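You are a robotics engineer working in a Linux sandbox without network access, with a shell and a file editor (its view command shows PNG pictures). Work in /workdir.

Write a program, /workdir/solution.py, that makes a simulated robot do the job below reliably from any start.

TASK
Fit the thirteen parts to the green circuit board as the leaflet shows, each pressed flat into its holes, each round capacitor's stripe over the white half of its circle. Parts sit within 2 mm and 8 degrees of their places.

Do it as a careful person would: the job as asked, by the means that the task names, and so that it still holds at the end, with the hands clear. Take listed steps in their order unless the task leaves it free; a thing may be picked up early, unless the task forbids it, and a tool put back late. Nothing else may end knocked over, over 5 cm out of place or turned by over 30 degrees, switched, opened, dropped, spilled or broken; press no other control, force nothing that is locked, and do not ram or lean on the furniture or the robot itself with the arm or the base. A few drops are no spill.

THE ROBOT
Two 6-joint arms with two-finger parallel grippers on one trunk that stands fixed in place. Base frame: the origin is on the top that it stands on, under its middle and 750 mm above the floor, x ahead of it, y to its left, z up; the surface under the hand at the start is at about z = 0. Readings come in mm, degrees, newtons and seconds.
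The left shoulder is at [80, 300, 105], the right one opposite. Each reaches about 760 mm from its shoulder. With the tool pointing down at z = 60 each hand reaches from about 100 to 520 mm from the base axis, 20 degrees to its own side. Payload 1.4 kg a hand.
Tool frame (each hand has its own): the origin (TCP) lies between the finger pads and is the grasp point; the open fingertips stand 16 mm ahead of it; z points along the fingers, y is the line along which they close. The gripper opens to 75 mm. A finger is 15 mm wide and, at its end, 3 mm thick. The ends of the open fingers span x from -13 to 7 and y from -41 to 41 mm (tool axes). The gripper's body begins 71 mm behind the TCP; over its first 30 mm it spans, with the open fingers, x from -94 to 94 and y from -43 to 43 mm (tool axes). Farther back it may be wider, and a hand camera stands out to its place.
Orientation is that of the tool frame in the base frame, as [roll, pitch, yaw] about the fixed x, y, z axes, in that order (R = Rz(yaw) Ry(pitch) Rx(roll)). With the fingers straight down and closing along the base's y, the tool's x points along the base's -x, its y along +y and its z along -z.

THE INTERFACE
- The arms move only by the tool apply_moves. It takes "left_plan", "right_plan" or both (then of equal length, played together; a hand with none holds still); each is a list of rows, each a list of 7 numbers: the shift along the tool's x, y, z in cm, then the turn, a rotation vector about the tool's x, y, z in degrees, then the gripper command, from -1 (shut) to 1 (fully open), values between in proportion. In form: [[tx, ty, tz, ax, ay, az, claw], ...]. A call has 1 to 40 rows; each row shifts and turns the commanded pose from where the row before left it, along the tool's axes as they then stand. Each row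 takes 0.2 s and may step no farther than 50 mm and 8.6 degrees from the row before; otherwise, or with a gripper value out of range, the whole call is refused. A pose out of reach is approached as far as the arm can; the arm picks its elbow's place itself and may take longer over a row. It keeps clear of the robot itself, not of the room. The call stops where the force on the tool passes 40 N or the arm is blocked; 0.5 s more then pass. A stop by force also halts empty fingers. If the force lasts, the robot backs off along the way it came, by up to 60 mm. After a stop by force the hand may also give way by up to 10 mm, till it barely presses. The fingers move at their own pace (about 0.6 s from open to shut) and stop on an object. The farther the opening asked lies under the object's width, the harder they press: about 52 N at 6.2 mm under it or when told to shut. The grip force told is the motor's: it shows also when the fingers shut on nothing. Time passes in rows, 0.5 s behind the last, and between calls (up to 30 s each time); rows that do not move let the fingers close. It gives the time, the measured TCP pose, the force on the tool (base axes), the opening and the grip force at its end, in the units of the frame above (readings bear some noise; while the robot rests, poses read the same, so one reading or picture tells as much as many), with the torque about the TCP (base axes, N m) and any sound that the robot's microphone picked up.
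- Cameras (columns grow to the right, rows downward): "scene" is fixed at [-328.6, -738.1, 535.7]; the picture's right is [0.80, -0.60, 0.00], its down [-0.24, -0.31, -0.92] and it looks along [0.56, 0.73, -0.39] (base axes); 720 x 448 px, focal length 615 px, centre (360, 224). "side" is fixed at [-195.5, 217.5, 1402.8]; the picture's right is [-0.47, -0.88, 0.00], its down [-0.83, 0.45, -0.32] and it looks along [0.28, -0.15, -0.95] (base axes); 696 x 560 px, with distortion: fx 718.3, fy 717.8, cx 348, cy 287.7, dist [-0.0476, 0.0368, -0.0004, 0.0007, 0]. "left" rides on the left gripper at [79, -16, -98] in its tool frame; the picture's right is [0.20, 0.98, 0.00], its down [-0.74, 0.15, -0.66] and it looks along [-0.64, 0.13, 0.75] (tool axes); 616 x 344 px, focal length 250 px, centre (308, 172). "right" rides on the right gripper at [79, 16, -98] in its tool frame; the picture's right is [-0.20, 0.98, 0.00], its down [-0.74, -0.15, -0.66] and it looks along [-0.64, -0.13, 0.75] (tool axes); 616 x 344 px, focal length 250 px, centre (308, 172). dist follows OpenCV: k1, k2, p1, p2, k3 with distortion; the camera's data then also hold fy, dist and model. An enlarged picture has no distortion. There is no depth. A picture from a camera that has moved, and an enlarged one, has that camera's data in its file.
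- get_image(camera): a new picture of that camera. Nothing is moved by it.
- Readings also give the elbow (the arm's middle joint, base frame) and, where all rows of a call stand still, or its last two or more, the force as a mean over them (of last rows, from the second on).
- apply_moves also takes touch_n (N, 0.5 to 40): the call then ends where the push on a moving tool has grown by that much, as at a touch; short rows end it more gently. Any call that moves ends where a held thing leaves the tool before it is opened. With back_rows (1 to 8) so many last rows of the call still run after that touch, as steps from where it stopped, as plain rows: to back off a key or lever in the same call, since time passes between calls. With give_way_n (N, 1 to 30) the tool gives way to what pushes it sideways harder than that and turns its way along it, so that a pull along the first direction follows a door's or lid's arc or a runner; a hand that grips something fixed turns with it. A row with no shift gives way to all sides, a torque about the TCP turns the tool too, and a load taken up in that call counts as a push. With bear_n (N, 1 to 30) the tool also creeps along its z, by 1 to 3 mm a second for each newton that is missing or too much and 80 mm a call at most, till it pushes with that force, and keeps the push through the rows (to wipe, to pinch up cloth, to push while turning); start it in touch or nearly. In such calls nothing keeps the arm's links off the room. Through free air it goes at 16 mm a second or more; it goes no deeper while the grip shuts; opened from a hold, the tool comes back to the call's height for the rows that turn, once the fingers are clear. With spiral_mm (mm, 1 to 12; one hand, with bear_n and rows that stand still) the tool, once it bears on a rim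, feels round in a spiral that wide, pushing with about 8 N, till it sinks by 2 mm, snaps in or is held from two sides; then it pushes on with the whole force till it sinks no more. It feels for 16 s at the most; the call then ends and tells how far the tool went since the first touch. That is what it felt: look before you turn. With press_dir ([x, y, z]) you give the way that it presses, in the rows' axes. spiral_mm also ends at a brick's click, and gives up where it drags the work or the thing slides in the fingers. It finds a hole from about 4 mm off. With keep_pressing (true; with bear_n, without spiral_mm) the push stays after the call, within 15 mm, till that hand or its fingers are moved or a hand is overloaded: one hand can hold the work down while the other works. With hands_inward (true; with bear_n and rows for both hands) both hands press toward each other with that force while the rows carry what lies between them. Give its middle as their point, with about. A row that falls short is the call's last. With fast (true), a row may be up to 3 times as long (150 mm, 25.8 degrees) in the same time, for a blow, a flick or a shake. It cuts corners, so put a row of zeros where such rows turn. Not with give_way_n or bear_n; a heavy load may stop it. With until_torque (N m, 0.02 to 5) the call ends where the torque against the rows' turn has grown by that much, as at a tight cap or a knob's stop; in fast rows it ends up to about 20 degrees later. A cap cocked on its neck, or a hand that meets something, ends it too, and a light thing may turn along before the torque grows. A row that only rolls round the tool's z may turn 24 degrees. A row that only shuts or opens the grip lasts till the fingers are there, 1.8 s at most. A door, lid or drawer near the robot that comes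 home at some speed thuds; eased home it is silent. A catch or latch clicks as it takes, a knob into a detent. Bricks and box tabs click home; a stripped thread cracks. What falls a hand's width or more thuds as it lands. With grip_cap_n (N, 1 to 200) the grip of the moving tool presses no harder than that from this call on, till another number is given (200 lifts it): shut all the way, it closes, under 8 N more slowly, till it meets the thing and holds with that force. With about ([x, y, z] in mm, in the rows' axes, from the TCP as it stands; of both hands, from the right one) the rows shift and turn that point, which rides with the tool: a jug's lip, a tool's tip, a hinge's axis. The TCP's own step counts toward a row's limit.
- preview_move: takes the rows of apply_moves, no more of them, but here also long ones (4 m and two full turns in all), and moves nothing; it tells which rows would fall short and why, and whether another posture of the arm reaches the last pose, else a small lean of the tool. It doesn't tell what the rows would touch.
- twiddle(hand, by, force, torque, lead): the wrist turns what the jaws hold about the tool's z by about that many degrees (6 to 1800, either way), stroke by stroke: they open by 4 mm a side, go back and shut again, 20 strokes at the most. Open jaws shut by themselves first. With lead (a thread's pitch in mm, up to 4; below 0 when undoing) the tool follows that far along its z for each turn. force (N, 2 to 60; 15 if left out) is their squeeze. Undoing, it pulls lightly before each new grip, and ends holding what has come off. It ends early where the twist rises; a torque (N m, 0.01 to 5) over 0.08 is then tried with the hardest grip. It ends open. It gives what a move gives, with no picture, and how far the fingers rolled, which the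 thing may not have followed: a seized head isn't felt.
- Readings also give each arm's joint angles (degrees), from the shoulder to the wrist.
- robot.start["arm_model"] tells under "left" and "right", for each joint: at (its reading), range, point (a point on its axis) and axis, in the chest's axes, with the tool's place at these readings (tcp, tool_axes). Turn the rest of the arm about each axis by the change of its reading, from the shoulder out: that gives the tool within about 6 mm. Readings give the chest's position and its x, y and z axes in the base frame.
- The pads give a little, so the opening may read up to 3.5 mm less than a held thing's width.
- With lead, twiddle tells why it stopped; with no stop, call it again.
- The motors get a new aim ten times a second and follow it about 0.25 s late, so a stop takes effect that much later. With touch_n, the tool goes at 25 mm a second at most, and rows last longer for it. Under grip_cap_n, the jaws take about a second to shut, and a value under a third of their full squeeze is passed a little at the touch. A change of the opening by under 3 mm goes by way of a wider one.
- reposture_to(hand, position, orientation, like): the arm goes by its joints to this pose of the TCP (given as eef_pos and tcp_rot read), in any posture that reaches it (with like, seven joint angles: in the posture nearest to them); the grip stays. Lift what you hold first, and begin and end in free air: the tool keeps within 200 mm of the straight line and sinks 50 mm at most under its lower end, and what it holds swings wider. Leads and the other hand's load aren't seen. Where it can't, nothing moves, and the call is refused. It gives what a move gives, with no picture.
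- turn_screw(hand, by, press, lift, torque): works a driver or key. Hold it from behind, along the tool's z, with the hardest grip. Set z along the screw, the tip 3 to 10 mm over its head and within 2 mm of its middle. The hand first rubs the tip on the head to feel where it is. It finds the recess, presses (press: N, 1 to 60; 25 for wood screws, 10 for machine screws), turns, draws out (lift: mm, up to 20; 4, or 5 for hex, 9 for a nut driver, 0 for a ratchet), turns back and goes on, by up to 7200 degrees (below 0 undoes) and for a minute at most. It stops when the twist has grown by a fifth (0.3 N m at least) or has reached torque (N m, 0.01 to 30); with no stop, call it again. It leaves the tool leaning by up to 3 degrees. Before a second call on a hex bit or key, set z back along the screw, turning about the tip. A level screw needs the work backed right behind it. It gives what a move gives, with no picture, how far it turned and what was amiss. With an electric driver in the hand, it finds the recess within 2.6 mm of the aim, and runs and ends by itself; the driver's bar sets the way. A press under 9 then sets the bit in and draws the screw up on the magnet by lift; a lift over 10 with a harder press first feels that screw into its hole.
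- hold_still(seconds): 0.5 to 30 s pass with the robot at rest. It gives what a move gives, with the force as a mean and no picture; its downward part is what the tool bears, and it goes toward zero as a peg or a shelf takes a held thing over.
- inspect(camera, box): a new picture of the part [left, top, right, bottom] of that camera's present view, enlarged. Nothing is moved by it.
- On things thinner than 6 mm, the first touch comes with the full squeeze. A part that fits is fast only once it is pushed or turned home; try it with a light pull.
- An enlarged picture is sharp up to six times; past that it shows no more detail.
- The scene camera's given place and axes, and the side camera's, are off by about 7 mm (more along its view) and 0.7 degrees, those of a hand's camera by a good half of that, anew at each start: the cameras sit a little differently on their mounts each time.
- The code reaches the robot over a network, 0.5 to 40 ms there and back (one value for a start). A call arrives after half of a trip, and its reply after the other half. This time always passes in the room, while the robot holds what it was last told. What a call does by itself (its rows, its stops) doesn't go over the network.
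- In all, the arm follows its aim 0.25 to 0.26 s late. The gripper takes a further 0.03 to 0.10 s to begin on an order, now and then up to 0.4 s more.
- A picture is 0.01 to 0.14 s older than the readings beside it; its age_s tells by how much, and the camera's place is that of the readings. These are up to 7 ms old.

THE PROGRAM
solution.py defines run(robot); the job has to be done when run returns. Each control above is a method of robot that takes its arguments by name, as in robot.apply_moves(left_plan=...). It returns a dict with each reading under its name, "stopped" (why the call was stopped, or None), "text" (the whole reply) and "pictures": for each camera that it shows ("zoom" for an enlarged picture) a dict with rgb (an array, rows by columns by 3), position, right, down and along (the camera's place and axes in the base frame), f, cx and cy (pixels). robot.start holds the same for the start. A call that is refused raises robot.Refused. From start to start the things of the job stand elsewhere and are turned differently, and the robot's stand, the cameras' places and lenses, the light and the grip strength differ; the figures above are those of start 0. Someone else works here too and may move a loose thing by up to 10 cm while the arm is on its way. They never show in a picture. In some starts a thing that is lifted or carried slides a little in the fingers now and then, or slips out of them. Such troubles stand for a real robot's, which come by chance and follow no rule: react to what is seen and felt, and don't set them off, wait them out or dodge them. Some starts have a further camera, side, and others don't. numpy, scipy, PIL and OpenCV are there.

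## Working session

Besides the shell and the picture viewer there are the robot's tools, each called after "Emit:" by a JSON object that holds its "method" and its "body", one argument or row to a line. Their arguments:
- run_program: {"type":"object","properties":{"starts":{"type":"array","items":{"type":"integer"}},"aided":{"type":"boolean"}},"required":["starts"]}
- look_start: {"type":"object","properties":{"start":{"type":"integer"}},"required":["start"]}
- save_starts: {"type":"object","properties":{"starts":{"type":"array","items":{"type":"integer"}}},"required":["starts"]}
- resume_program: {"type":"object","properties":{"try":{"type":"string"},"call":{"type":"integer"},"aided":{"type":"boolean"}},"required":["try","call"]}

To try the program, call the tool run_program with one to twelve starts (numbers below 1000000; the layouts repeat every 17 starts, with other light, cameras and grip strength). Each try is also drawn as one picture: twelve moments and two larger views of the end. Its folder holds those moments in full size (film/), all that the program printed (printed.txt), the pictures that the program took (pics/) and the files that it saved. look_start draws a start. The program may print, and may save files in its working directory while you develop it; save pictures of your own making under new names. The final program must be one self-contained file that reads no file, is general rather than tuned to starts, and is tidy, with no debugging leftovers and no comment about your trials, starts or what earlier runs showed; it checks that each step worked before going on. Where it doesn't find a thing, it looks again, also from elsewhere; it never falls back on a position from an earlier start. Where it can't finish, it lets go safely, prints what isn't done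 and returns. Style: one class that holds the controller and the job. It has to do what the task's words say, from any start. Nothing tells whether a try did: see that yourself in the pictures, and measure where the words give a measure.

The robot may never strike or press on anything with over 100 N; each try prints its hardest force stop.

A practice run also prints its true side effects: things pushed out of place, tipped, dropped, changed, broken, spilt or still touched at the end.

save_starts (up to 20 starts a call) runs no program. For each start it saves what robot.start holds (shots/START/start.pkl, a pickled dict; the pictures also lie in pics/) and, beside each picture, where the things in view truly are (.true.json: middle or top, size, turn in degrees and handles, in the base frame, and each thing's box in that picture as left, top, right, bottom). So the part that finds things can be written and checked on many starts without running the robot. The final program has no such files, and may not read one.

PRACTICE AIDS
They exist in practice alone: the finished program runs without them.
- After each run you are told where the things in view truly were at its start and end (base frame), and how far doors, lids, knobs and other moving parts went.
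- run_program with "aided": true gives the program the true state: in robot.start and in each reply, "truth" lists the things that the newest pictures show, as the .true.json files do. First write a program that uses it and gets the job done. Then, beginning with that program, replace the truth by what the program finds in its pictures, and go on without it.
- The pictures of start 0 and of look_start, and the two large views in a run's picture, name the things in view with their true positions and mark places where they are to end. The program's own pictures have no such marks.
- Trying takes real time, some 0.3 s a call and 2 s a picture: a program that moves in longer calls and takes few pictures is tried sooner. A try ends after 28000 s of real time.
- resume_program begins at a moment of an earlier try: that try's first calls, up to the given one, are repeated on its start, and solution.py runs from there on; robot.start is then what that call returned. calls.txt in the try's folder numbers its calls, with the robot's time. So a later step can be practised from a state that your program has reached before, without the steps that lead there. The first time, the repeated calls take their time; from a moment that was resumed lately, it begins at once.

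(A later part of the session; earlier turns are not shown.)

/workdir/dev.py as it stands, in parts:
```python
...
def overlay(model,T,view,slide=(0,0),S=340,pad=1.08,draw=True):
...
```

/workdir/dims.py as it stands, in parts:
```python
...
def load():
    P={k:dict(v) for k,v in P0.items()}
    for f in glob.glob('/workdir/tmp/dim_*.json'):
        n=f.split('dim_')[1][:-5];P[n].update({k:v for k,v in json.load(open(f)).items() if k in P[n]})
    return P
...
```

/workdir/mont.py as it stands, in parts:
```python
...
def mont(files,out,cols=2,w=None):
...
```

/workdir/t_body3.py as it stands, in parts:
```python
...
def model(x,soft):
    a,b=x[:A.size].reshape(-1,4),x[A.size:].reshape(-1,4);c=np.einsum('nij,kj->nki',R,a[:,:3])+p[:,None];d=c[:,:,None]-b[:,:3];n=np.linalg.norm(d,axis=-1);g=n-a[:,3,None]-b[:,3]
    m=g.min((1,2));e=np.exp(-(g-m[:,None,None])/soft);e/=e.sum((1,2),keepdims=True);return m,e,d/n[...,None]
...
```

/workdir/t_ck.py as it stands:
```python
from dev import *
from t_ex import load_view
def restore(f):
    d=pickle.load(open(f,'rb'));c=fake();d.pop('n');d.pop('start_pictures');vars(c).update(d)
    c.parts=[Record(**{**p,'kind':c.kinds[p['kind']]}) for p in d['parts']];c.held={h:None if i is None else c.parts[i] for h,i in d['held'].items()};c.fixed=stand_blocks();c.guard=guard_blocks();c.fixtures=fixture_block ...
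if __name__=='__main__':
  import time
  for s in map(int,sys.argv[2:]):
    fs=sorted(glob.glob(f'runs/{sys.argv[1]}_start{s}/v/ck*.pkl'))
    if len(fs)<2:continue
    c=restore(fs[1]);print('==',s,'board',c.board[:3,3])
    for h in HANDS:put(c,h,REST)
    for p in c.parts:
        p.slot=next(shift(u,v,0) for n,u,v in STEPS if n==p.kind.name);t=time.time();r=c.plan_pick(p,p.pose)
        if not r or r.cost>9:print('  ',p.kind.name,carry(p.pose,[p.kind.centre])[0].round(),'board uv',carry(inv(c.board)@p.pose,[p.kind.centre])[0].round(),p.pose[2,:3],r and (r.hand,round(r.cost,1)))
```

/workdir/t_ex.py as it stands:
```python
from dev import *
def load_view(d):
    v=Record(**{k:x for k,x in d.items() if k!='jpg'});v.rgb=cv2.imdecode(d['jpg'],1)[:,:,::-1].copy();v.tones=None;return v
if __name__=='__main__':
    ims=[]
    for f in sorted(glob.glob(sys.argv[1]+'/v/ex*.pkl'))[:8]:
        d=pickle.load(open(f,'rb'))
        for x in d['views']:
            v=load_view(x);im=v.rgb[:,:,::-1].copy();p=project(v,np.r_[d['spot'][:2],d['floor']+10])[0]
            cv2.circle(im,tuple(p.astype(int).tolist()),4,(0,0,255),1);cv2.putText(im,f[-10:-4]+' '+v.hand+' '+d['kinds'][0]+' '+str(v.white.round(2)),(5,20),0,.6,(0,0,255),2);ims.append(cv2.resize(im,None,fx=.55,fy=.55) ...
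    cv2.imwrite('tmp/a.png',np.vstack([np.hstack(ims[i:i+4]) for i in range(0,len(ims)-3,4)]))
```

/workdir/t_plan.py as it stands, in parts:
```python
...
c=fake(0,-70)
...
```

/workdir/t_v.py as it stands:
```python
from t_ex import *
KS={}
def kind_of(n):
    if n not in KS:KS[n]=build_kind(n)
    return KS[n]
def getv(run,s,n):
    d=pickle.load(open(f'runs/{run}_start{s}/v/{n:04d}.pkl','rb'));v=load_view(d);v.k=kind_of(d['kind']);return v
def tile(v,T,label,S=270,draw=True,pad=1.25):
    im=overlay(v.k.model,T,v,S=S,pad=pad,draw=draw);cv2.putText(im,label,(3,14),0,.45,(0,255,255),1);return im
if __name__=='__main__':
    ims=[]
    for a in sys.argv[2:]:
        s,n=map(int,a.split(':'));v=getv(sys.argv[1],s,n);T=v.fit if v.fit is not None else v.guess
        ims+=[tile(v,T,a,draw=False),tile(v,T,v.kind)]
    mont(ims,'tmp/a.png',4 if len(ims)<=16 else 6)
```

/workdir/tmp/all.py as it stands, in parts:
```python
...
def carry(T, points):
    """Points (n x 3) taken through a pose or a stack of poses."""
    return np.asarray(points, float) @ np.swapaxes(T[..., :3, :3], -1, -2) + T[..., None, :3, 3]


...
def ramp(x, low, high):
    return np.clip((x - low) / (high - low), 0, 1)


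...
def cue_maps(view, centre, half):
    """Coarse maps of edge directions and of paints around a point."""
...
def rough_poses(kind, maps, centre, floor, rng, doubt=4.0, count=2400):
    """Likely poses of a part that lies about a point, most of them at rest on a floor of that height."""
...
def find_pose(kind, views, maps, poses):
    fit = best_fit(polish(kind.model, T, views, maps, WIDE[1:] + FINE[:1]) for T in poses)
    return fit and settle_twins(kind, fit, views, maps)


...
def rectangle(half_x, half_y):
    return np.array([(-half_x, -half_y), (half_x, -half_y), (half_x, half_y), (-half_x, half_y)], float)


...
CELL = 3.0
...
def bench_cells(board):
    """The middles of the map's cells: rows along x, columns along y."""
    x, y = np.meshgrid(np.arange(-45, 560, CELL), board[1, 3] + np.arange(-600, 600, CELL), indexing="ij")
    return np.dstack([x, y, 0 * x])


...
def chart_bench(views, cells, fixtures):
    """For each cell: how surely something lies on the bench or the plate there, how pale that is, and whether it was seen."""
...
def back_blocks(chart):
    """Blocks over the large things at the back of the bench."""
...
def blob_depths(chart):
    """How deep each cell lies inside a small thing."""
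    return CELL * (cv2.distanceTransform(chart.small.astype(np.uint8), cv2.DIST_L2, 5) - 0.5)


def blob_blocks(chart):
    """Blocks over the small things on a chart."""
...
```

View /workdir/tmp/a.png

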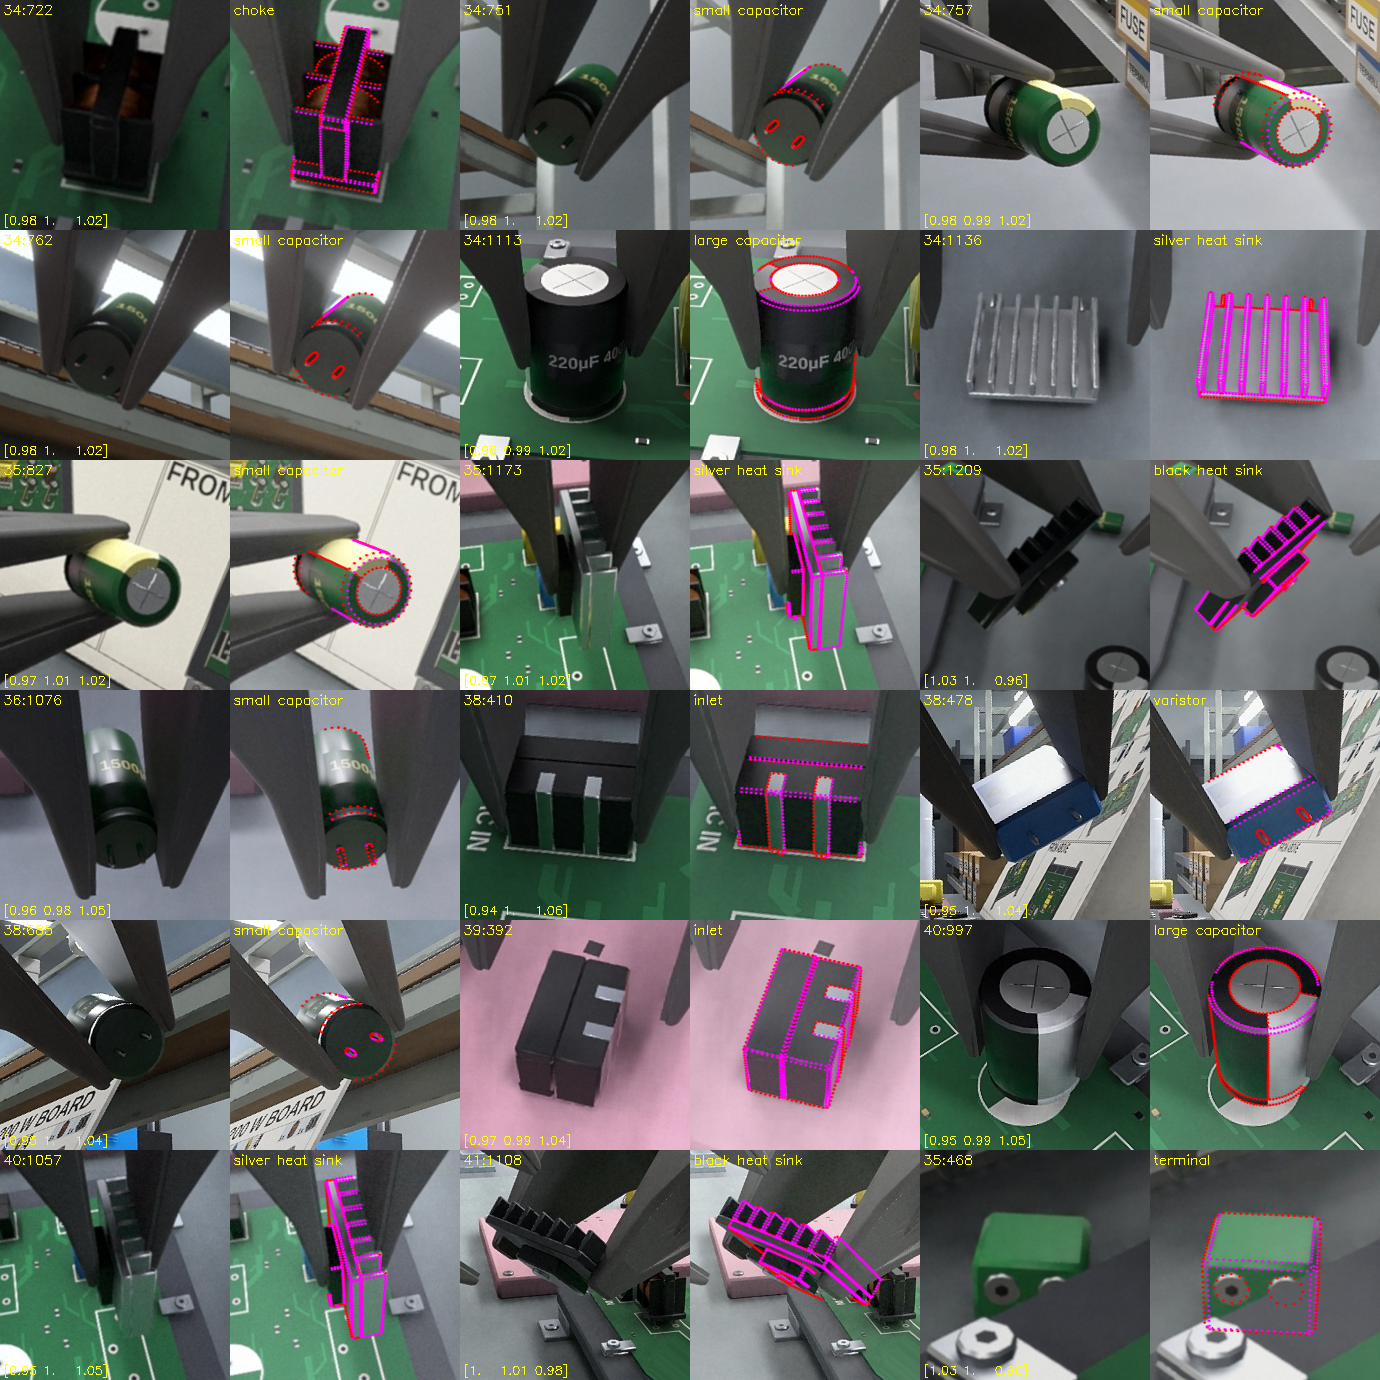

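```bash
cd /workdir && export OMP_NUM_THREADS=1 && ls shots shots/0 shots/0/pics && python3 - <<'E'
import json,glob
for f in glob.glob('/workdir/shots/0/pics/*.true.json')[:1]:
    d=json.load(open(f));print(type(d));print((d if isinstance(d,list) else list(d.values())[0])[:2])
E
awk '/scanned/,/surveyed/' runs/022_start34/log.txt | grep -E "examine|surv" | head -34 | sed -E 's/ cpu [0-9]+//; s/ +/ /g' | cut -c1-140
```

```text
shots:
0
1
11
12
13
14
15
16
2
3
4
5
7
8
9

shots/0:
pics
start.pkl

shots/0/pics:
000_left.json
000_left.png
000_left.true.json
000_right.json
000_right.png
000_right.true.json
000_scene.json
000_scene.png
000_scene.true.json
000_side.json
000_side.png
000_side.true.json
<class 'dict'>
[198 226s] examine [342. 74. 0.] transformer [340. 73. 21.] up [ 0. -0.3 0.95] sup 0.50 col 0.77 score 383 lead 81.4
[206 239s] examine [180. -85. 0.] black heat sink [180. -84. 5.] up [0. 1. 0.01] sup 0.60 col 0.93 score 439 lead 27.6
[212 246s] examine [ 204. -130. 0.] terminal [ 203. -138. 8.] up [-0.44 -0.13 0.89] sup 0.61 col 0.71 score 122 lead 18.5
[218 254s] examine [ 345. -214. 0.] coil [ 347. -215. 6.] up [ 0.12 0.99 -0.01] sup 0.67 col 0.73 score 131 lead 10.8
[224 262s] examine [ 474. -334. 0.] nothing 2
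[230 269s] examine [ 495. -364. 0.] nothing 2
[236 275s] examine [ 423. -361. 0.] small capacitor [ 424. -360. 7.] up [-0.02 -1. -0. ] sup 0.71 col 0.45 score 151 lead 58.6
[242 283s] examine [ 417. -292. 0.] small capacitor [ 415. -289. 6.] up [-0.02 -1. 0.01] sup 0.70 col 0.66 score 174 lead 46.6
[248 289s] examine [ 351. -547. 0.] nothing 2
[254 296s] examine [ 327. -553. 0.] nothing 2
[262 308s] examine [ 87. 158. 0.] film capacitor [101. 154. 5.] up [-1. 0.01 -0.02] sup 0.76 col 0.99 score 252 lead 29.3
[268 314s] examine [102. 92. 0.] inlet [103. 91. 8.] up [ 0.33 -0.01 0.94] sup 0.62 col 0.76 score 229 lead 21.7
[274 321s] examine [174. 56. 0.] nothing 2
[280 329s] examine [369. -28. 0.] varistor [371. -25. 3.] up [ 1. 0.01 -0.01] sup 0.67 col 0.96 score 183 lead 37.2
[286 336s] examine [186. 251. 0.] nothing 2
[292 342s] examine [333. 335. 0.] choke [334. 336. 12.] up [-0. -0. 1.] sup 0.54 col 0.77 score 222 lead 254.0
[300 352s] examine [ 189. -394. 0.] nothing 2
[306 357s] examine [ 225. -400. 0.] nothing 2
[312 363s] examine [ 246. -400. 0.] nothing 2
[318 372s] examine [ 363. -397. 0.] nothing 2
[324 379s] examine [ 372. -184. 0.] small capacitor [ 376. -185. 5.] up [-0.06 -1. -0.03] sup 0.66 col 0.58 score 138 lead 13.6
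[330 388s] examine [ 351. -571. 0.] nothing 2
[338 399s] examine [180. 230. 0.] nothing 2
[346 409s] examine [ 186. -241. 0.] nothing 2
[352 415s] examine [ 354. -610. 0.] nothing 2
[360 425s] examine [219. 527. 0.] nothing 2
[366 430s] examine [243. 527. 0.] nothing 2
[374 440s] examine [ 315. -670. 0.] nothing 2
[382 450s] examine [ 537. -565. 0.] nothing 2
[390 461s] examine [267. 527. 0.] nothing 2
[396 467s] examine [288. 527. 0.] nothing 2
[396 467s] surveyed, lacking ['large capacitor', 'silver heat sink'] oddments 7
[1037 1342s] examine [ 351. -547. 0.] nothing 2
[1043 1347s] examine [ 324. -547. 0.] nothing 2Traceback (most recent call last):
  File "<stdin>", line 3, in <module>
TypeError: 'float' object is not subscriptable
```

Emit:
{"method": "save_starts", "body": {
  "starts": [6,10]
}}

```text
start 6: the simulator could not run this start; take another
start 10: the simulator could not run this start; take another
```

```bash
cd /workdir && head -c 700 shots/0/pics/000_scene.true.json
```

```text
{"time_s": 0.0, "things": [{"name": "black mains inlet", "centre": [102.0, 91.0, 8.0], "size": [16.0, 24.0, 20.0], "yaw": -80.0, "tilt": 19, "foot_top_z": [-4.0, 19.0], "box": [263, 295, 281, 309]}, {"name": "yellow film capacitor", "centre": [99.0, 155.0, 5.0], "size": [10.0, 26.0, 24.0], "yaw": -158.0, "tilt": 90, "foot_top_z": [0.0, 10.0], "box": [250, 286, 262, 294]}, {"name": "blue varistor", "centre": [369.0, -25.0, 4.0], "size": [8.0, 18.0, 24.0], "yaw": -114.0, "tilt": 90, "foot_top_z": [0.0, 8.0]}, {"name": "mains choke", "centre": [331.0, 337.0, 14.0], "size": [24.0, 18.0, 28.0], "yaw": -103.0, "tilt": 0, "foot_top_z": [0.0, 28.0], "box": [302, 218, 313, 232]}, {"name": "large blac
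```

Emit:
{"method": "save_starts", "body": {
  "starts": [23,27]
}}

```text
shots/23: start.pkl, pics/000_scene.true.json, pics/000_right.true.json, pics/000_left.true.json, pics/000_side.true.json
shots/27: start.pkl, pics/000_scene.true.json, pics/000_right.true.json, pics/000_left.true.json, pics/000_side.true.json
```

```bash
cd /workdir && export OMP_NUM_THREADS=1 && cat > truth.py <<'E'
import json,glob,numpy as np
TN={'black mains inlet':'inlet','yellow film capacitor':'film capacitor','blue varistor':'varistor','mains choke':'choke','large black capacitor':'large capacitor','yellow transformer':'transformer','green terminal block':'terminal','copper rod coil':'coil','small green capacitor':'small capacitor','silver heat sink':'silver heat sink','black heat sink':'black heat sink'}
def things(s):
    L=s%17;L={6:23,10:27}.get(L,L);out={}
    for f in glob.glob(f'/workdir/shots/{L}/pics/*.true.json'):
        for t in json.load(open(f))['things']:
            if 'centre' in t:out[(t['name'],tuple(np.round(np.array(t['centre'])/8)))]=t
    return list(out.values())
def parts(s):return [(TN[t['name']],np.array(t['centre']),t.get('tilt')) for t in things(s) if t['name'] in TN]
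if __name__=='__main__':
    for s in range(17):
        p=parts(s);l=[t for t in things(s) if t['name']=='leaflet'];print(s,len(p),[(t['centre'],t['size'],t['yaw'],t.get('tilt')) for t in l])
E
python3 truth.py; cat > t_id.py <<'E'
from t_v import *
import truth
def items(run,s):
    log=open(f'runs/{run}_start{s}/log.txt').read();end=int(re.search(r'\[(\d+) \S+ cpu \d+\] surveyed',log)[1]);P=truth.parts(s)
    for f in sorted(glob.glob(f'runs/{run}_start{s}/v/ex*.pkl')):
        n=int(f[-8:-4])
        if n>end:break
        d=pickle.load(open(f,'rb'));k=min(P,key=lambda p:np.linalg.norm(p[1][:2]-d['spot'][:2]));dist=np.linalg.norm(k[1][:2]-d['spot'][:2])
        yield n,d,k,dist
if __name__=='__main__':
  for s in map(int,sys.argv[2:]):
    got=[];cnt=0
    for n,d,k,dist in items(sys.argv[1],s):
        cnt+=1
        if d['fit']:
            kk=kind_of(d['fit'][0]);c=carry(d['fit'][1],[kk.model.middle])[0];k2=min(truth.parts(s),key=lambda p:np.linalg.norm(p[1]-c));e=c-k2[1]
            if k2[0]!=d['fit'][0] or np.linalg.norm(e)>6.5:print(s,n,'WRONG',d['fit'][0],c.round(),k2)
            else:got.append(tuple(k2[1]))
        elif dist<25:print(s,n,'missed',k,dist.round())
    print(s,'examined',cnt,'never:',[p for p in truth.parts(s) if tuple(p[1]) not in got])
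E
python3 t_id.py 022 34 35 36 37 38 39 40 41
```

```text
0 13 []
1 13 []
2 13 [([482.0, 157.0, 133.0], [420.0, 193.0, 265.0], -90.0, 0)]
3 13 []
4 13 []
5 13 [([506.0, 190.0, 133.0], [420.0, 193.0, 265.0], -90.0, 0)]
6 13 []
7 13 []
8 11 [([503.0, 338.0, 133.0], [420.0, 193.0, 265.0], -89.0, 0)]
9 13 []
10 13 [([505.0, 226.0, 133.0], [420.0, 193.0, 265.0], -90.0, 0)]
11 13 [([507.0, 176.0, 133.0], [420.0, 193.0, 265.0], -89.0, 0)]
12 13 []
13 13 []
14 13 []
15 13 []
16 13 [([508.0, 470.0, 133.0], [420.0, 193.0, 265.0], -91.0, 0)]
34 274 missed ('large capacitor', array([173.,  55.,  18.]), 0) 1.0
34 examined 31 never: [('large capacitor', array([173.,  55.,  18.]), 0), ('silver heat sink', array([112.,   9.,   7.]), 90)]
35 197 WRONG black heat sink [ 410. -252.    6.] ('black heat sink', array([ 403., -250.,    7.]), 90)
35 203 WRONG small capacitor [ 325. -108.    6.] ('small capacitor', array([ 318., -106.,    6.]), 90)
35 211 WRONG transformer [155. 111.  18.] ('transformer', array([149., 113.,  17.]), 0)
35 217 WRONG small capacitor [164. -10.   6.] ('small capacitor', array([157.,  -9.,   6.]), 90)
35 223 WRONG varistor [125. 166.   3.] ('varistor', array([118., 167.,   4.]), 90)
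35 229 WRONG inlet [137. 219.   7.] ('inlet', array([130., 220.,   8.]), 19)
35 235 WRONG film capacitor [297. 258.  19.] ('film capacitor', array([289., 259.,  19.]), 90)
35 241 WRONG silver heat sink [381.  74.   6.] ('silver heat sink', array([373.,  77.,   7.]), 90)
35 247 missed ('terminal', array([360., -43.,   6.]), 90) 7.0
35 261 WRONG small capacitor [114.  -8.   6.] ('small capacitor', array([106.,  -6.,   6.]), 90)
35 299 WRONG choke [238. 441.  12.] ('choke', array([231., 442.,  14.]), 0)
35 305 WRONG large capacitor [341. 455.  16.] ('large capacitor', array([334., 457.,  18.]), 0)
35 examined 29 never: [('inlet', array([130., 220.,   8.]), 19), ('film capacitor', array([289., 259.,  19.]), 90), ('varistor', array([118., 167.,   4.]), 90), ('choke', array([231., 442.,  14.]), 0), ('large capacitor', array([334., 457.,  18.]), 0), ('silver heat sink', array([373.,  77.,   7.]), 90), ('transformer', array([149., 113.,  17.]), 0), ('black heat sink', array([ 403., -250.,    7.]), 90), ('terminal', array([360., -43.,   6.]), 90), ('small capacitor', array([106.,  -6.,   6.]), 90), ('small capacitor', array([ 318., -106.,    6.]), 90), ('small capacitor', array([157.,  -9.,   6.]), 90)]
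36 examined 16 never: []
37 195 missed ('black heat sink', array([ 249., -224.,    7.]), 90) 3.0
37 229 missed ('inlet', array([222., 277.,   8.]), 19) 4.0
37 259 missed ('large capacitor', array([140., 141.,  18.]), 0) 4.0
37 examined 32 never: [('inlet', array([222., 277.,   8.]), 19), ('large capacitor', array([140., 141.,  18.]), 0), ('black heat sink', array([ 249., -224.,    7.]), 90)]
38 227 WRONG small capacitor [430. 186.   6.] ('small capacitor', array([436., 191.,   6.]), 90)
38 233 WRONG terminal [421.  44.   4.] ('terminal', array([427.,  49.,   6.]), 90)
38 239 WRONG small capacitor [260.  19.   5.] ('small capacitor', array([266.,  23.,   6.]), 90)
38 245 WRONG small capacitor [210.  11.   5.] ('small capacitor', array([216.,  15.,   6.]), 90)
38 examined 21 never: [('terminal', array([427.,  49.,   6.]), 90), ('small capacitor', array([436., 191.,   6.]), 90), ('small capacitor', array([266.,  23.,   6.]), 90), ('small capacitor', array([216.,  15.,   6.]), 90)]
39 196 WRONG black heat sink [ 385. -154.   10.] ('black heat sink', array([ 386., -147.,   11.]), 85)
39 234 WRONG varistor [174. 260.   3.] ('varistor', array([169., 265.,   4.]), 90)
39 240 WRONG film capacitor [296. 323.   6.] ('film capacitor', array([288., 328.,   5.]), 90)
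39 246 WRONG silver heat sink [205. 541.   8.] ('silver heat sink', array([196., 545.,   7.]), 90)
39 252 WRONG inlet [343. 473.  21.] ('inlet', array([335., 479.,  20.]), 0)
39 258 WRONG large capacitor [117. 395.  18.] ('large capacitor', array([110., 399.,  18.]), 0)
39 examined 17 never: [('inlet', array([335., 479.,  20.]), 0), ('film capacitor', array([288., 328.,   5.]), 90), ('varistor', array([169., 265.,   4.]), 90), ('large capacitor', array([110., 399.,  18.]), 0), ('silver heat sink', array([196., 545.,   7.]), 90), ('black heat sink', array([ 386., -147.,   11.]), 85)]
40 204 WRONG inlet [222. 304.   6.] ('inlet', array([229., 305.,   8.]), 19)
40 210 WRONG varistor [366.  76.   3.] ('varistor', array([372.,  77.,   4.]), 90)
40 216 WRONG small capacitor [343. -11.   5.] ('small capacitor', array([350., -10.,   6.]), 90)
40 222 WRONG choke [153. -55.  13.] ('choke', array([159., -53.,  14.]), 0)
40 228 WRONG large capacitor [ 94. -51.  18.] ('large capacitor', array([101., -48.,  18.]), 0)
40 234 WRONG terminal [121.  20.   5.] ('terminal', array([127.,  23.,   6.]), 90)
40 240 WRONG film capacitor [29. 70.  7.] ('film capacitor', array([36., 73.,  5.]), 90)
40 248 WRONG coil [ 128. -183.    8.] ('coil', array([ 134., -182.,    7.]), 90)
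40 254 WRONG black heat sink [ 123. -397.    6.] ('black heat sink', array([ 130., -395.,    7.]), 90)
40 398 WRONG silver heat sink [347. 307.   6.] ('silver heat sink', array([354., 308.,   7.]), 90)
40 examined 29 never: [('inlet', array([229., 305.,   8.]), 19), ('film capacitor', array([36., 73.,  5.]), 90), ('varistor', array([372.,  77.,   4.]), 90), ('choke', array([159., -53.,  14.]), 0), ('large capacitor', array([101., -48.,  18.]), 0), ('silver heat sink', array([354., 308.,   7.]), 90), ('black heat sink', array([ 130., -395.,    7.]), 90), ('terminal', array([127.,  23.,   6.]), 90), ('coil', array([ 134., -182.,    7.]), 90), ('small capacitor', array([350., -10.,   6.]), 90)]
41 195 WRONG coil [ 293. -347.    5.] ('coil', array([ 296., -340.,    7.]), 90)
41 261 missed ('small capacitor', array([ 186., -159.,   25.]), 0) 9.0
41 267 WRONG small capacitor [ 480. -221.    3.] ('small capacitor', array([ 481., -214.,    6.]), 90)
41 335 missed ('small capacitor', array([ 186., -159.,   25.]), 0) 14.0
41 355 WRONG silver heat sink [369. 137.   7.] ('silver heat sink', array([365., 147.,   8.]), 98)
41 examined 32 never: [('silver heat sink', array([365., 147.,   8.]), 98), ('coil', array([ 296., -340.,    7.]), 90), ('small capacitor', array([ 481., -214.,    6.]), 90), ('small capacitor', array([ 186., -159.,   25.]), 0)]
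```

```bash
cd /workdir && export OMP_NUM_THREADS=1 && cat > t_e2.py <<'E'
from t_id import *
from t_ck import restore
import time
def load_ex(run,s,n):
    d=pickle.load(open(f'runs/{run}_start{s}/v/ex{n:04d}.pkl','rb'));d['views']=[load_view(x) for x in d['views']];return d
def all_fits(d,names=None,doubt=6.,top=3):
    kinds=[kind_of(k) for k in (names or d['kinds'])];floor=d['floor'];centre=np.r_[d['spot'][:2],floor+10];views=d['views'];rng=np.random.default_rng(0)
    half=max(k.model.radius for k in kinds)+2.5*doubt;maps=[cue_maps(v,centre,half) for v in views]
    trials=sorted([(*rough_poses(k,maps,centre,floor,rng,doubt,4000),k) for k in kinds],key=lambda t:-t[1][0])
    return [(k,sc[0],find_pose(k,views,maps,p)) for p,sc,k in trials[:top]]
if __name__=='__main__':
  ims=[]
  for a in sys.argv[2:]:
    s,n=map(int,a.split(':'));d=load_ex(sys.argv[1],s,n);r=all_fits(d)
    print(a,[(k.name,round(sc),f and (round(f.support,2),round(f.colour,2),round(f.score),round(f.length))) for k,sc,f in r])
    k,sc,f=max([x for x in r if x[2]],key=lambda x:x[2].score)
    for v,sl in zip(d['views'],f.slides):
        im=overlay(k.model,f.pose,v,sl,S=230,pad=1.5,draw=False);cv2.putText(im,a,(3,14),0,.45,(0,255,255),1);ims.append(im)
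    ims.append(overlay(k.model,f.pose,v,sl,S=230,pad=1.5))
  mont(ims,'tmp/a.png',6)
E
python3 t_e2.py 022 34:274 35:247 37:195 37:229 37:259 41:261 41:335 34:286 34:248 34:224 | sed 's/np.float..//g'
```

```text
34:274 [('large capacitor', 121, ((0.37), (0.17), 42, 543)), ('film capacitor', 55, ((0.16), (0.19), -41, 321)), ('transformer', 22, ((0.11), (0.17), -111, 668))]
35:247 [('terminal', 149, ((0.47), (0.73), 86, 299)), ('silver heat sink', 84, ((0.27), (0.01), -51, 560)), ('small capacitor', 77, ((0.24), (0.41), -4, 287))]
37:195 [('black heat sink', 612, ((0.49), (0.9), 343, 797)), ('silver heat sink', 351, ((0.49), (-0.02), 100, 797)), ('inlet', 274, ((0.39), (0.88), 134, 508))]
37:229 [('inlet', 204, ((0.65), (-0.06), 138, 505)), ('black heat sink', 145, ((0.18), (0.41), -26, 630)), ('transformer', 107, ((0.28), (0.16), -8, 675))]
37:259 [('large capacitor', 274, ((0.76), (-0.03), 198, 509)), ('film capacitor', 80, ((0.23), (0.19), -17, 329)), ('transformer', 52, ((0.12), (0.2), -105, 667))]
41:261 [('small capacitor', 156, ((0.75), (-0.02), 110, 282)), ('coil', 110, ((0.56), (-0.7), 14, 228)), ('film capacitor', 46, ((0.22), (0.24), -19, 255))]
41:335 [('small capacitor', 139, ((0.73), (-0.01), 100, 275)), ('coil', 102, ((0.43), (-0.82), -23, 251)), ('film capacitor', 78, ((0.27), (0.2), -8, 329))]
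34:286 [('film capacitor', 58, ((0.26), (0.19), -6, 305)), ('silver heat sink', 52, ((0.13), (0.01), -151, 669)), ('transformer', 41, ((0.17), (0.15), -84, 696))]
34:248 [('transformer', 412, ((0.3), (0.63), 172, 708)), ('film capacitor', 193, ((0.43), (0.93), 132, 313)), ('black heat sink', 163, ((0.3), (0.04), -33, 702))]
34:224 [('film capacitor', 2, ((0.15), (0.2), -33, 247)), ('silver heat sink', -25, ((0.13), (-0.07), -149, 597)), ('transformer', -31, ((0.17), (0.01), -125, 667))]
```

View /workdir/tmp/a.png

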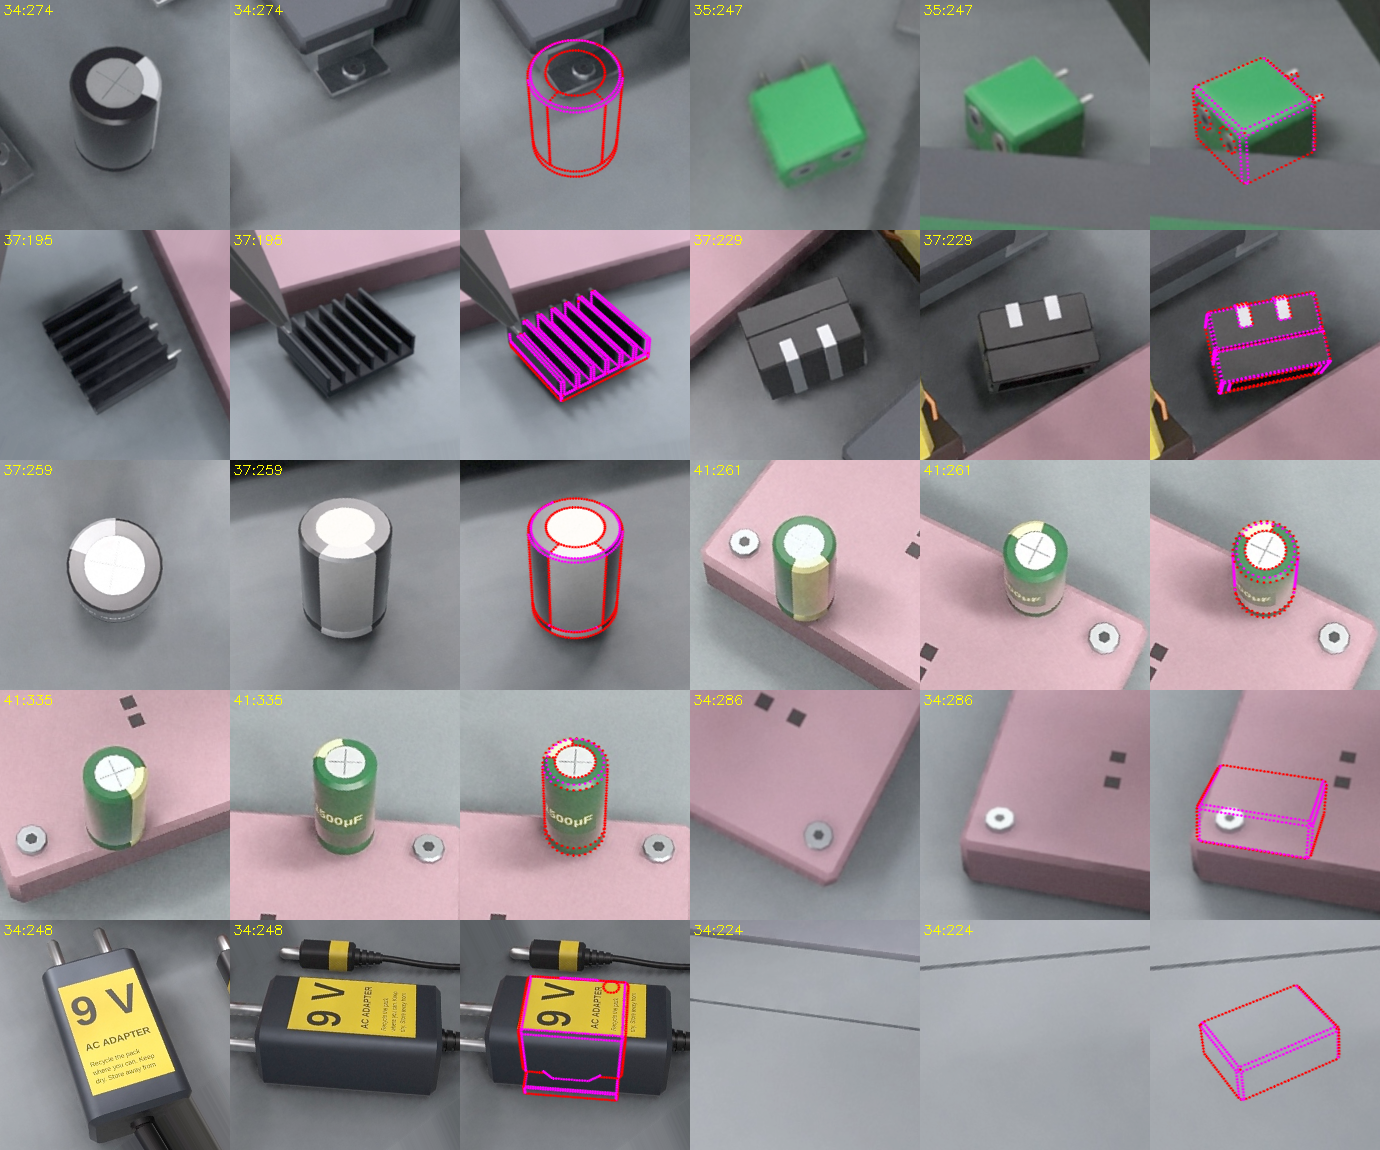

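```bash
cd /workdir && export OMP_NUM_THREADS=1 && cat > t_sv3.py <<'E'
from t_ck import *
import truth
def scan_of(run,s,k=0):
    d=f'runs/{run}_start{s}';c=restore(sorted(glob.glob(d+'/v/ck*.pkl'))[0]);return c,[load_view(x) for x in pickle.load(open(sorted(glob.glob(d+'/v/sc*.pkl'))[k],'rb'))]
def draw(m,blocks,S=1.7,pts=()):
    im=np.dstack([m.odd*(1-m.pale),m.odd*~m.small,m.odd])*255*np.where(m.large,.5,1)[...,None];im=cv2.resize(im[::-1,::-1].astype(np.uint8),None,fx=S,fy=S)
    px=lambda p:(((m.cells[-1,-1,:2]-p[:,:2])/CELL+.5)*S)[:,::-1].round().astype(np.int32)
    for b in blocks:
        cv2.polylines(im,[px(carry(b.pose,np.c_[rectangle(*b.half[:2]),np.full(4,-b.half[2])]))],True,(0,255,0) if b.half[2]>100 else (255,128,0),1)
    for n,p,_ in pts:cv2.circle(im,tuple(px(p[None])[0].tolist()),int(9*S),(0,0,255) if 'silver' in n else (0,160,160),1)
    return im
if __name__=='__main__':
  ims=[]
  for s in map(int,sys.argv[2:]):
    c,vs=scan_of(sys.argv[1],s)
    cells=bench_cells(c.board);m=chart_bench(vs,cells,c.fixtures+c.fixed[1:]);w=back_blocks(m)
    ims.append(draw(m,w+blob_blocks(m),pts=truth.parts(s)))
  mont(ims,'tmp/a.png',2)
E
python3 t_sv3.py 022 34 35 36 37 38 39 40 41
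```

```text
(no output)
```

View /workdir/tmp/a.png

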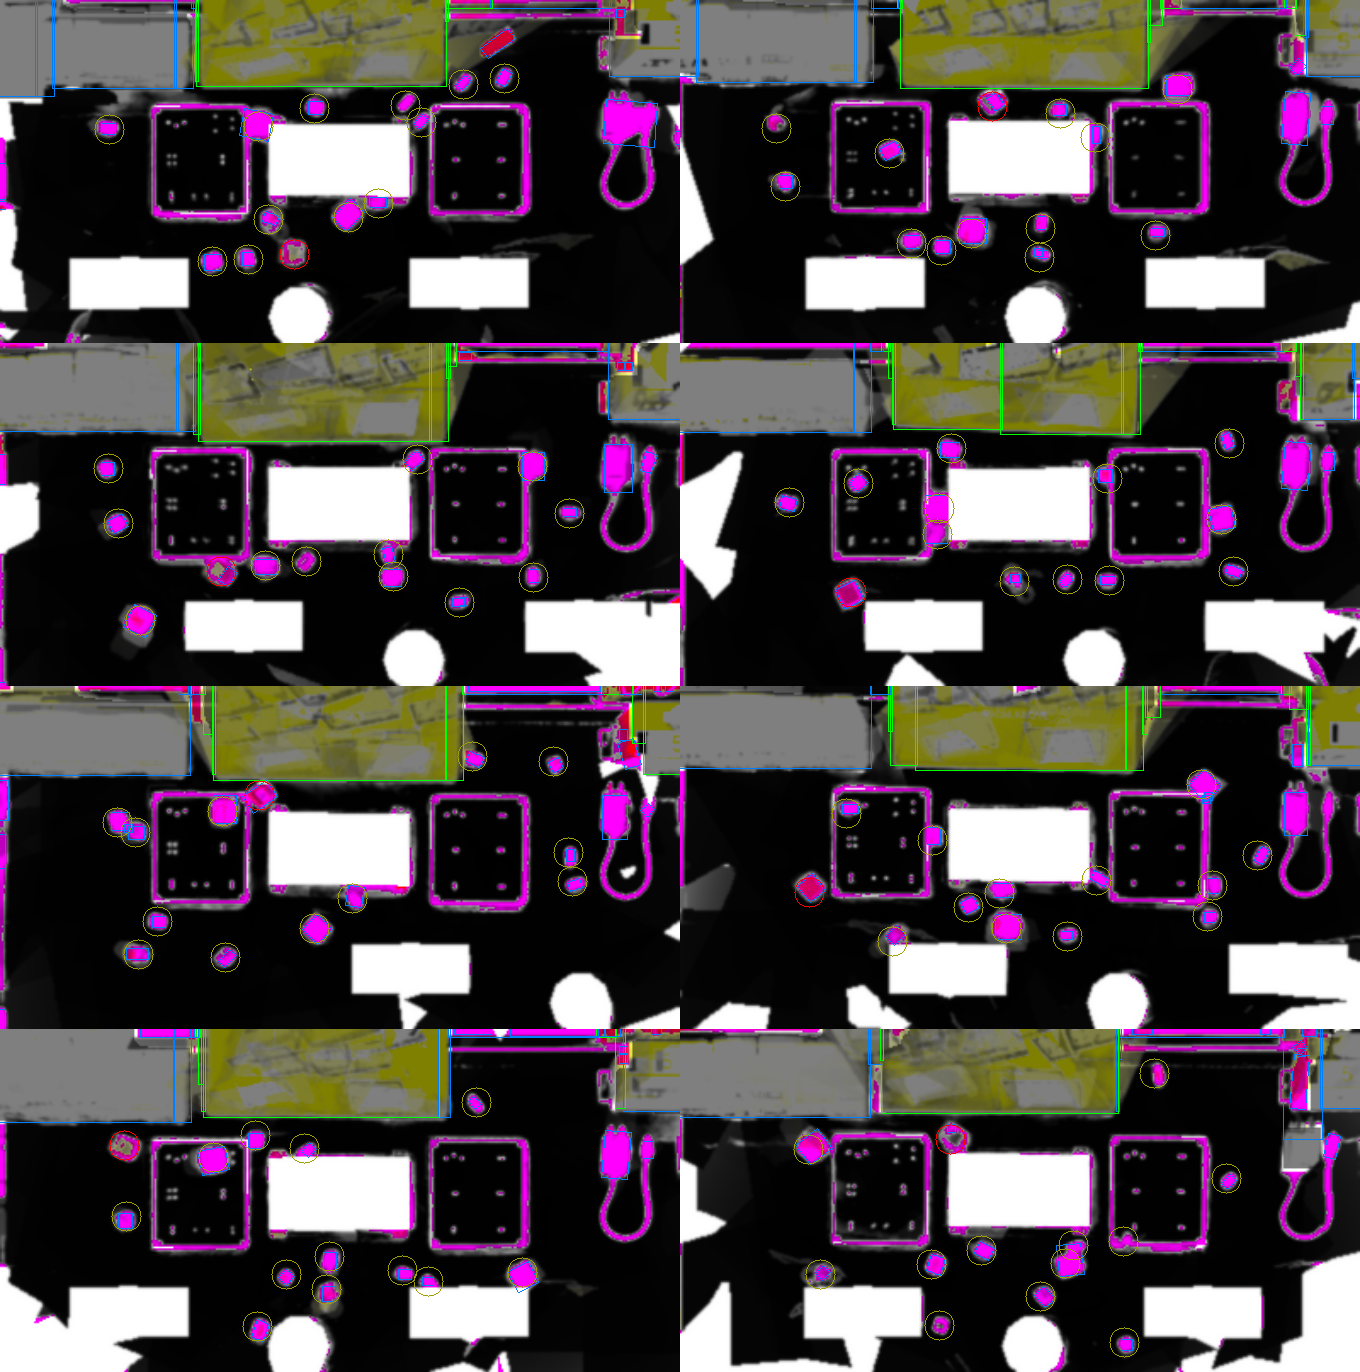

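```bash
cd /workdir && export OMP_NUM_THREADS=1 && cat > t_sv4.py <<'E'
from t_sv3 import *
from scipy.ndimage import label
RAD={'transformer':27,'silver heat sink':24,'black heat sink':24,'large capacitor':19,'choke':18,'film capacitor':17,'inlet':15}
def holes(mask,area=170):
    n,lab,st,_=cv2.connectedComponentsWithStats((~mask).astype(np.uint8),connectivity=4);return (st[:,4]<area)[lab]
V={'base':lambda o:o>.6,'holes':lambda o:(o>.6)|holes(o>.6),'h45':lambda o:(o>.6)|(holes(o>.45)&(cv2.blur(o,(7,7))>.3)),'blur9':lambda o:(o>.6)|(cv2.blur(o,(9,9))>.5),'blur11':lambda o:(o>.6)|(cv2.blur(o,(11,11))>.5),'t5':lambda o:(o>.5)|holes(o>.5)}
for s in range(34,42):
    c,vs=scan_of('022',s);cells=bench_cells(c.board);m=chart_bench(vs,cells,c.fixtures+c.fixed[1:]);ok=cv2.dilate(m.small.astype(np.uint8),np.ones((9,9)))>0;line=[]
    for name,f in V.items():
        ch=Record(small=f(m.odd)&ok&(m.small|(m.odd<=.6)));P=truth.parts(s);tried=np.zeros(ok.shape,bool);unl=ramp(np.linalg.norm(cells-c.board[:3,3],axis=-1),470,520);n=0;sil=0
        while P and n<40:
            d=blob_depths(ch);me=np.minimum(d,8)+.15*d-6*unl;me[tried|(d<5)]=-np.inf;k=np.unravel_index(np.argmax(me),me.shape)
            if me[k]<2:break
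            n+=1;i=np.argmin([np.linalg.norm(p[1][:2]-cells[k][:2]) for p in P]);hit=np.linalg.norm(P[i][1][:2]-cells[k][:2])<19
            if hit:
                p=P.pop(i);ch.small&=np.linalg.norm(cells[...,:2]-p[1][:2],axis=-1)>RAD.get(p[0],13)+6
                if 'silver' in p[0]:sil=d[k]
            tried|=np.linalg.norm(cells-cells[k],axis=-1)<(9 if hit else 12+d[k])
        line.append('%s %d/%d sil %.0f'%(name,n,len(P),sil))
    print(s,' | '.join(line))
E
python3 t_sv4.py
```

```text
34 base 32/1 sil 0 | holes 35/1 sil 0 | h45 33/1 sil 0 | blur9 24/0 sil 14 | blur11 22/0 sil 9 | t5 16/0 sil 16
35 base 15/0 sil 11 | holes 16/0 sil 16 | h45 15/0 sil 11 | blur9 15/0 sil 16 | blur11 15/0 sil 15 | t5 15/0 sil 16
36 base 16/0 sil 9 | holes 14/0 sil 20 | h45 16/0 sil 9 | blur9 14/0 sil 22 | blur11 14/0 sil 22 | t5 13/0 sil 22
37 base 13/0 sil 18 | holes 13/0 sil 18 | h45 13/0 sil 18 | blur9 18/0 sil 18 | blur11 15/0 sil 18 | t5 13/0 sil 20
38 base 20/0 sil 18 | holes 20/0 sil 18 | h45 20/0 sil 18 | blur9 22/0 sil 20 | blur11 21/0 sil 20 | t5 14/0 sil 20
39 base 13/0 sil 18 | holes 13/0 sil 18 | h45 13/0 sil 18 | blur9 15/0 sil 18 | blur11 14/0 sil 18 | t5 13/0 sil 18
40 base 40/1 sil 0 | holes 40/1 sil 0 | h45 40/1 sil 0 | blur9 22/0 sil 18 | blur11 22/0 sil 15 | t5 22/0 sil 18
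41 base 40/1 sil 0 | holes 40/1 sil 0 | h45 25/0 sil 7 | blur9 30/0 sil 9 | blur11 28/0 sil 13 | t5 31/0 sil 20
```

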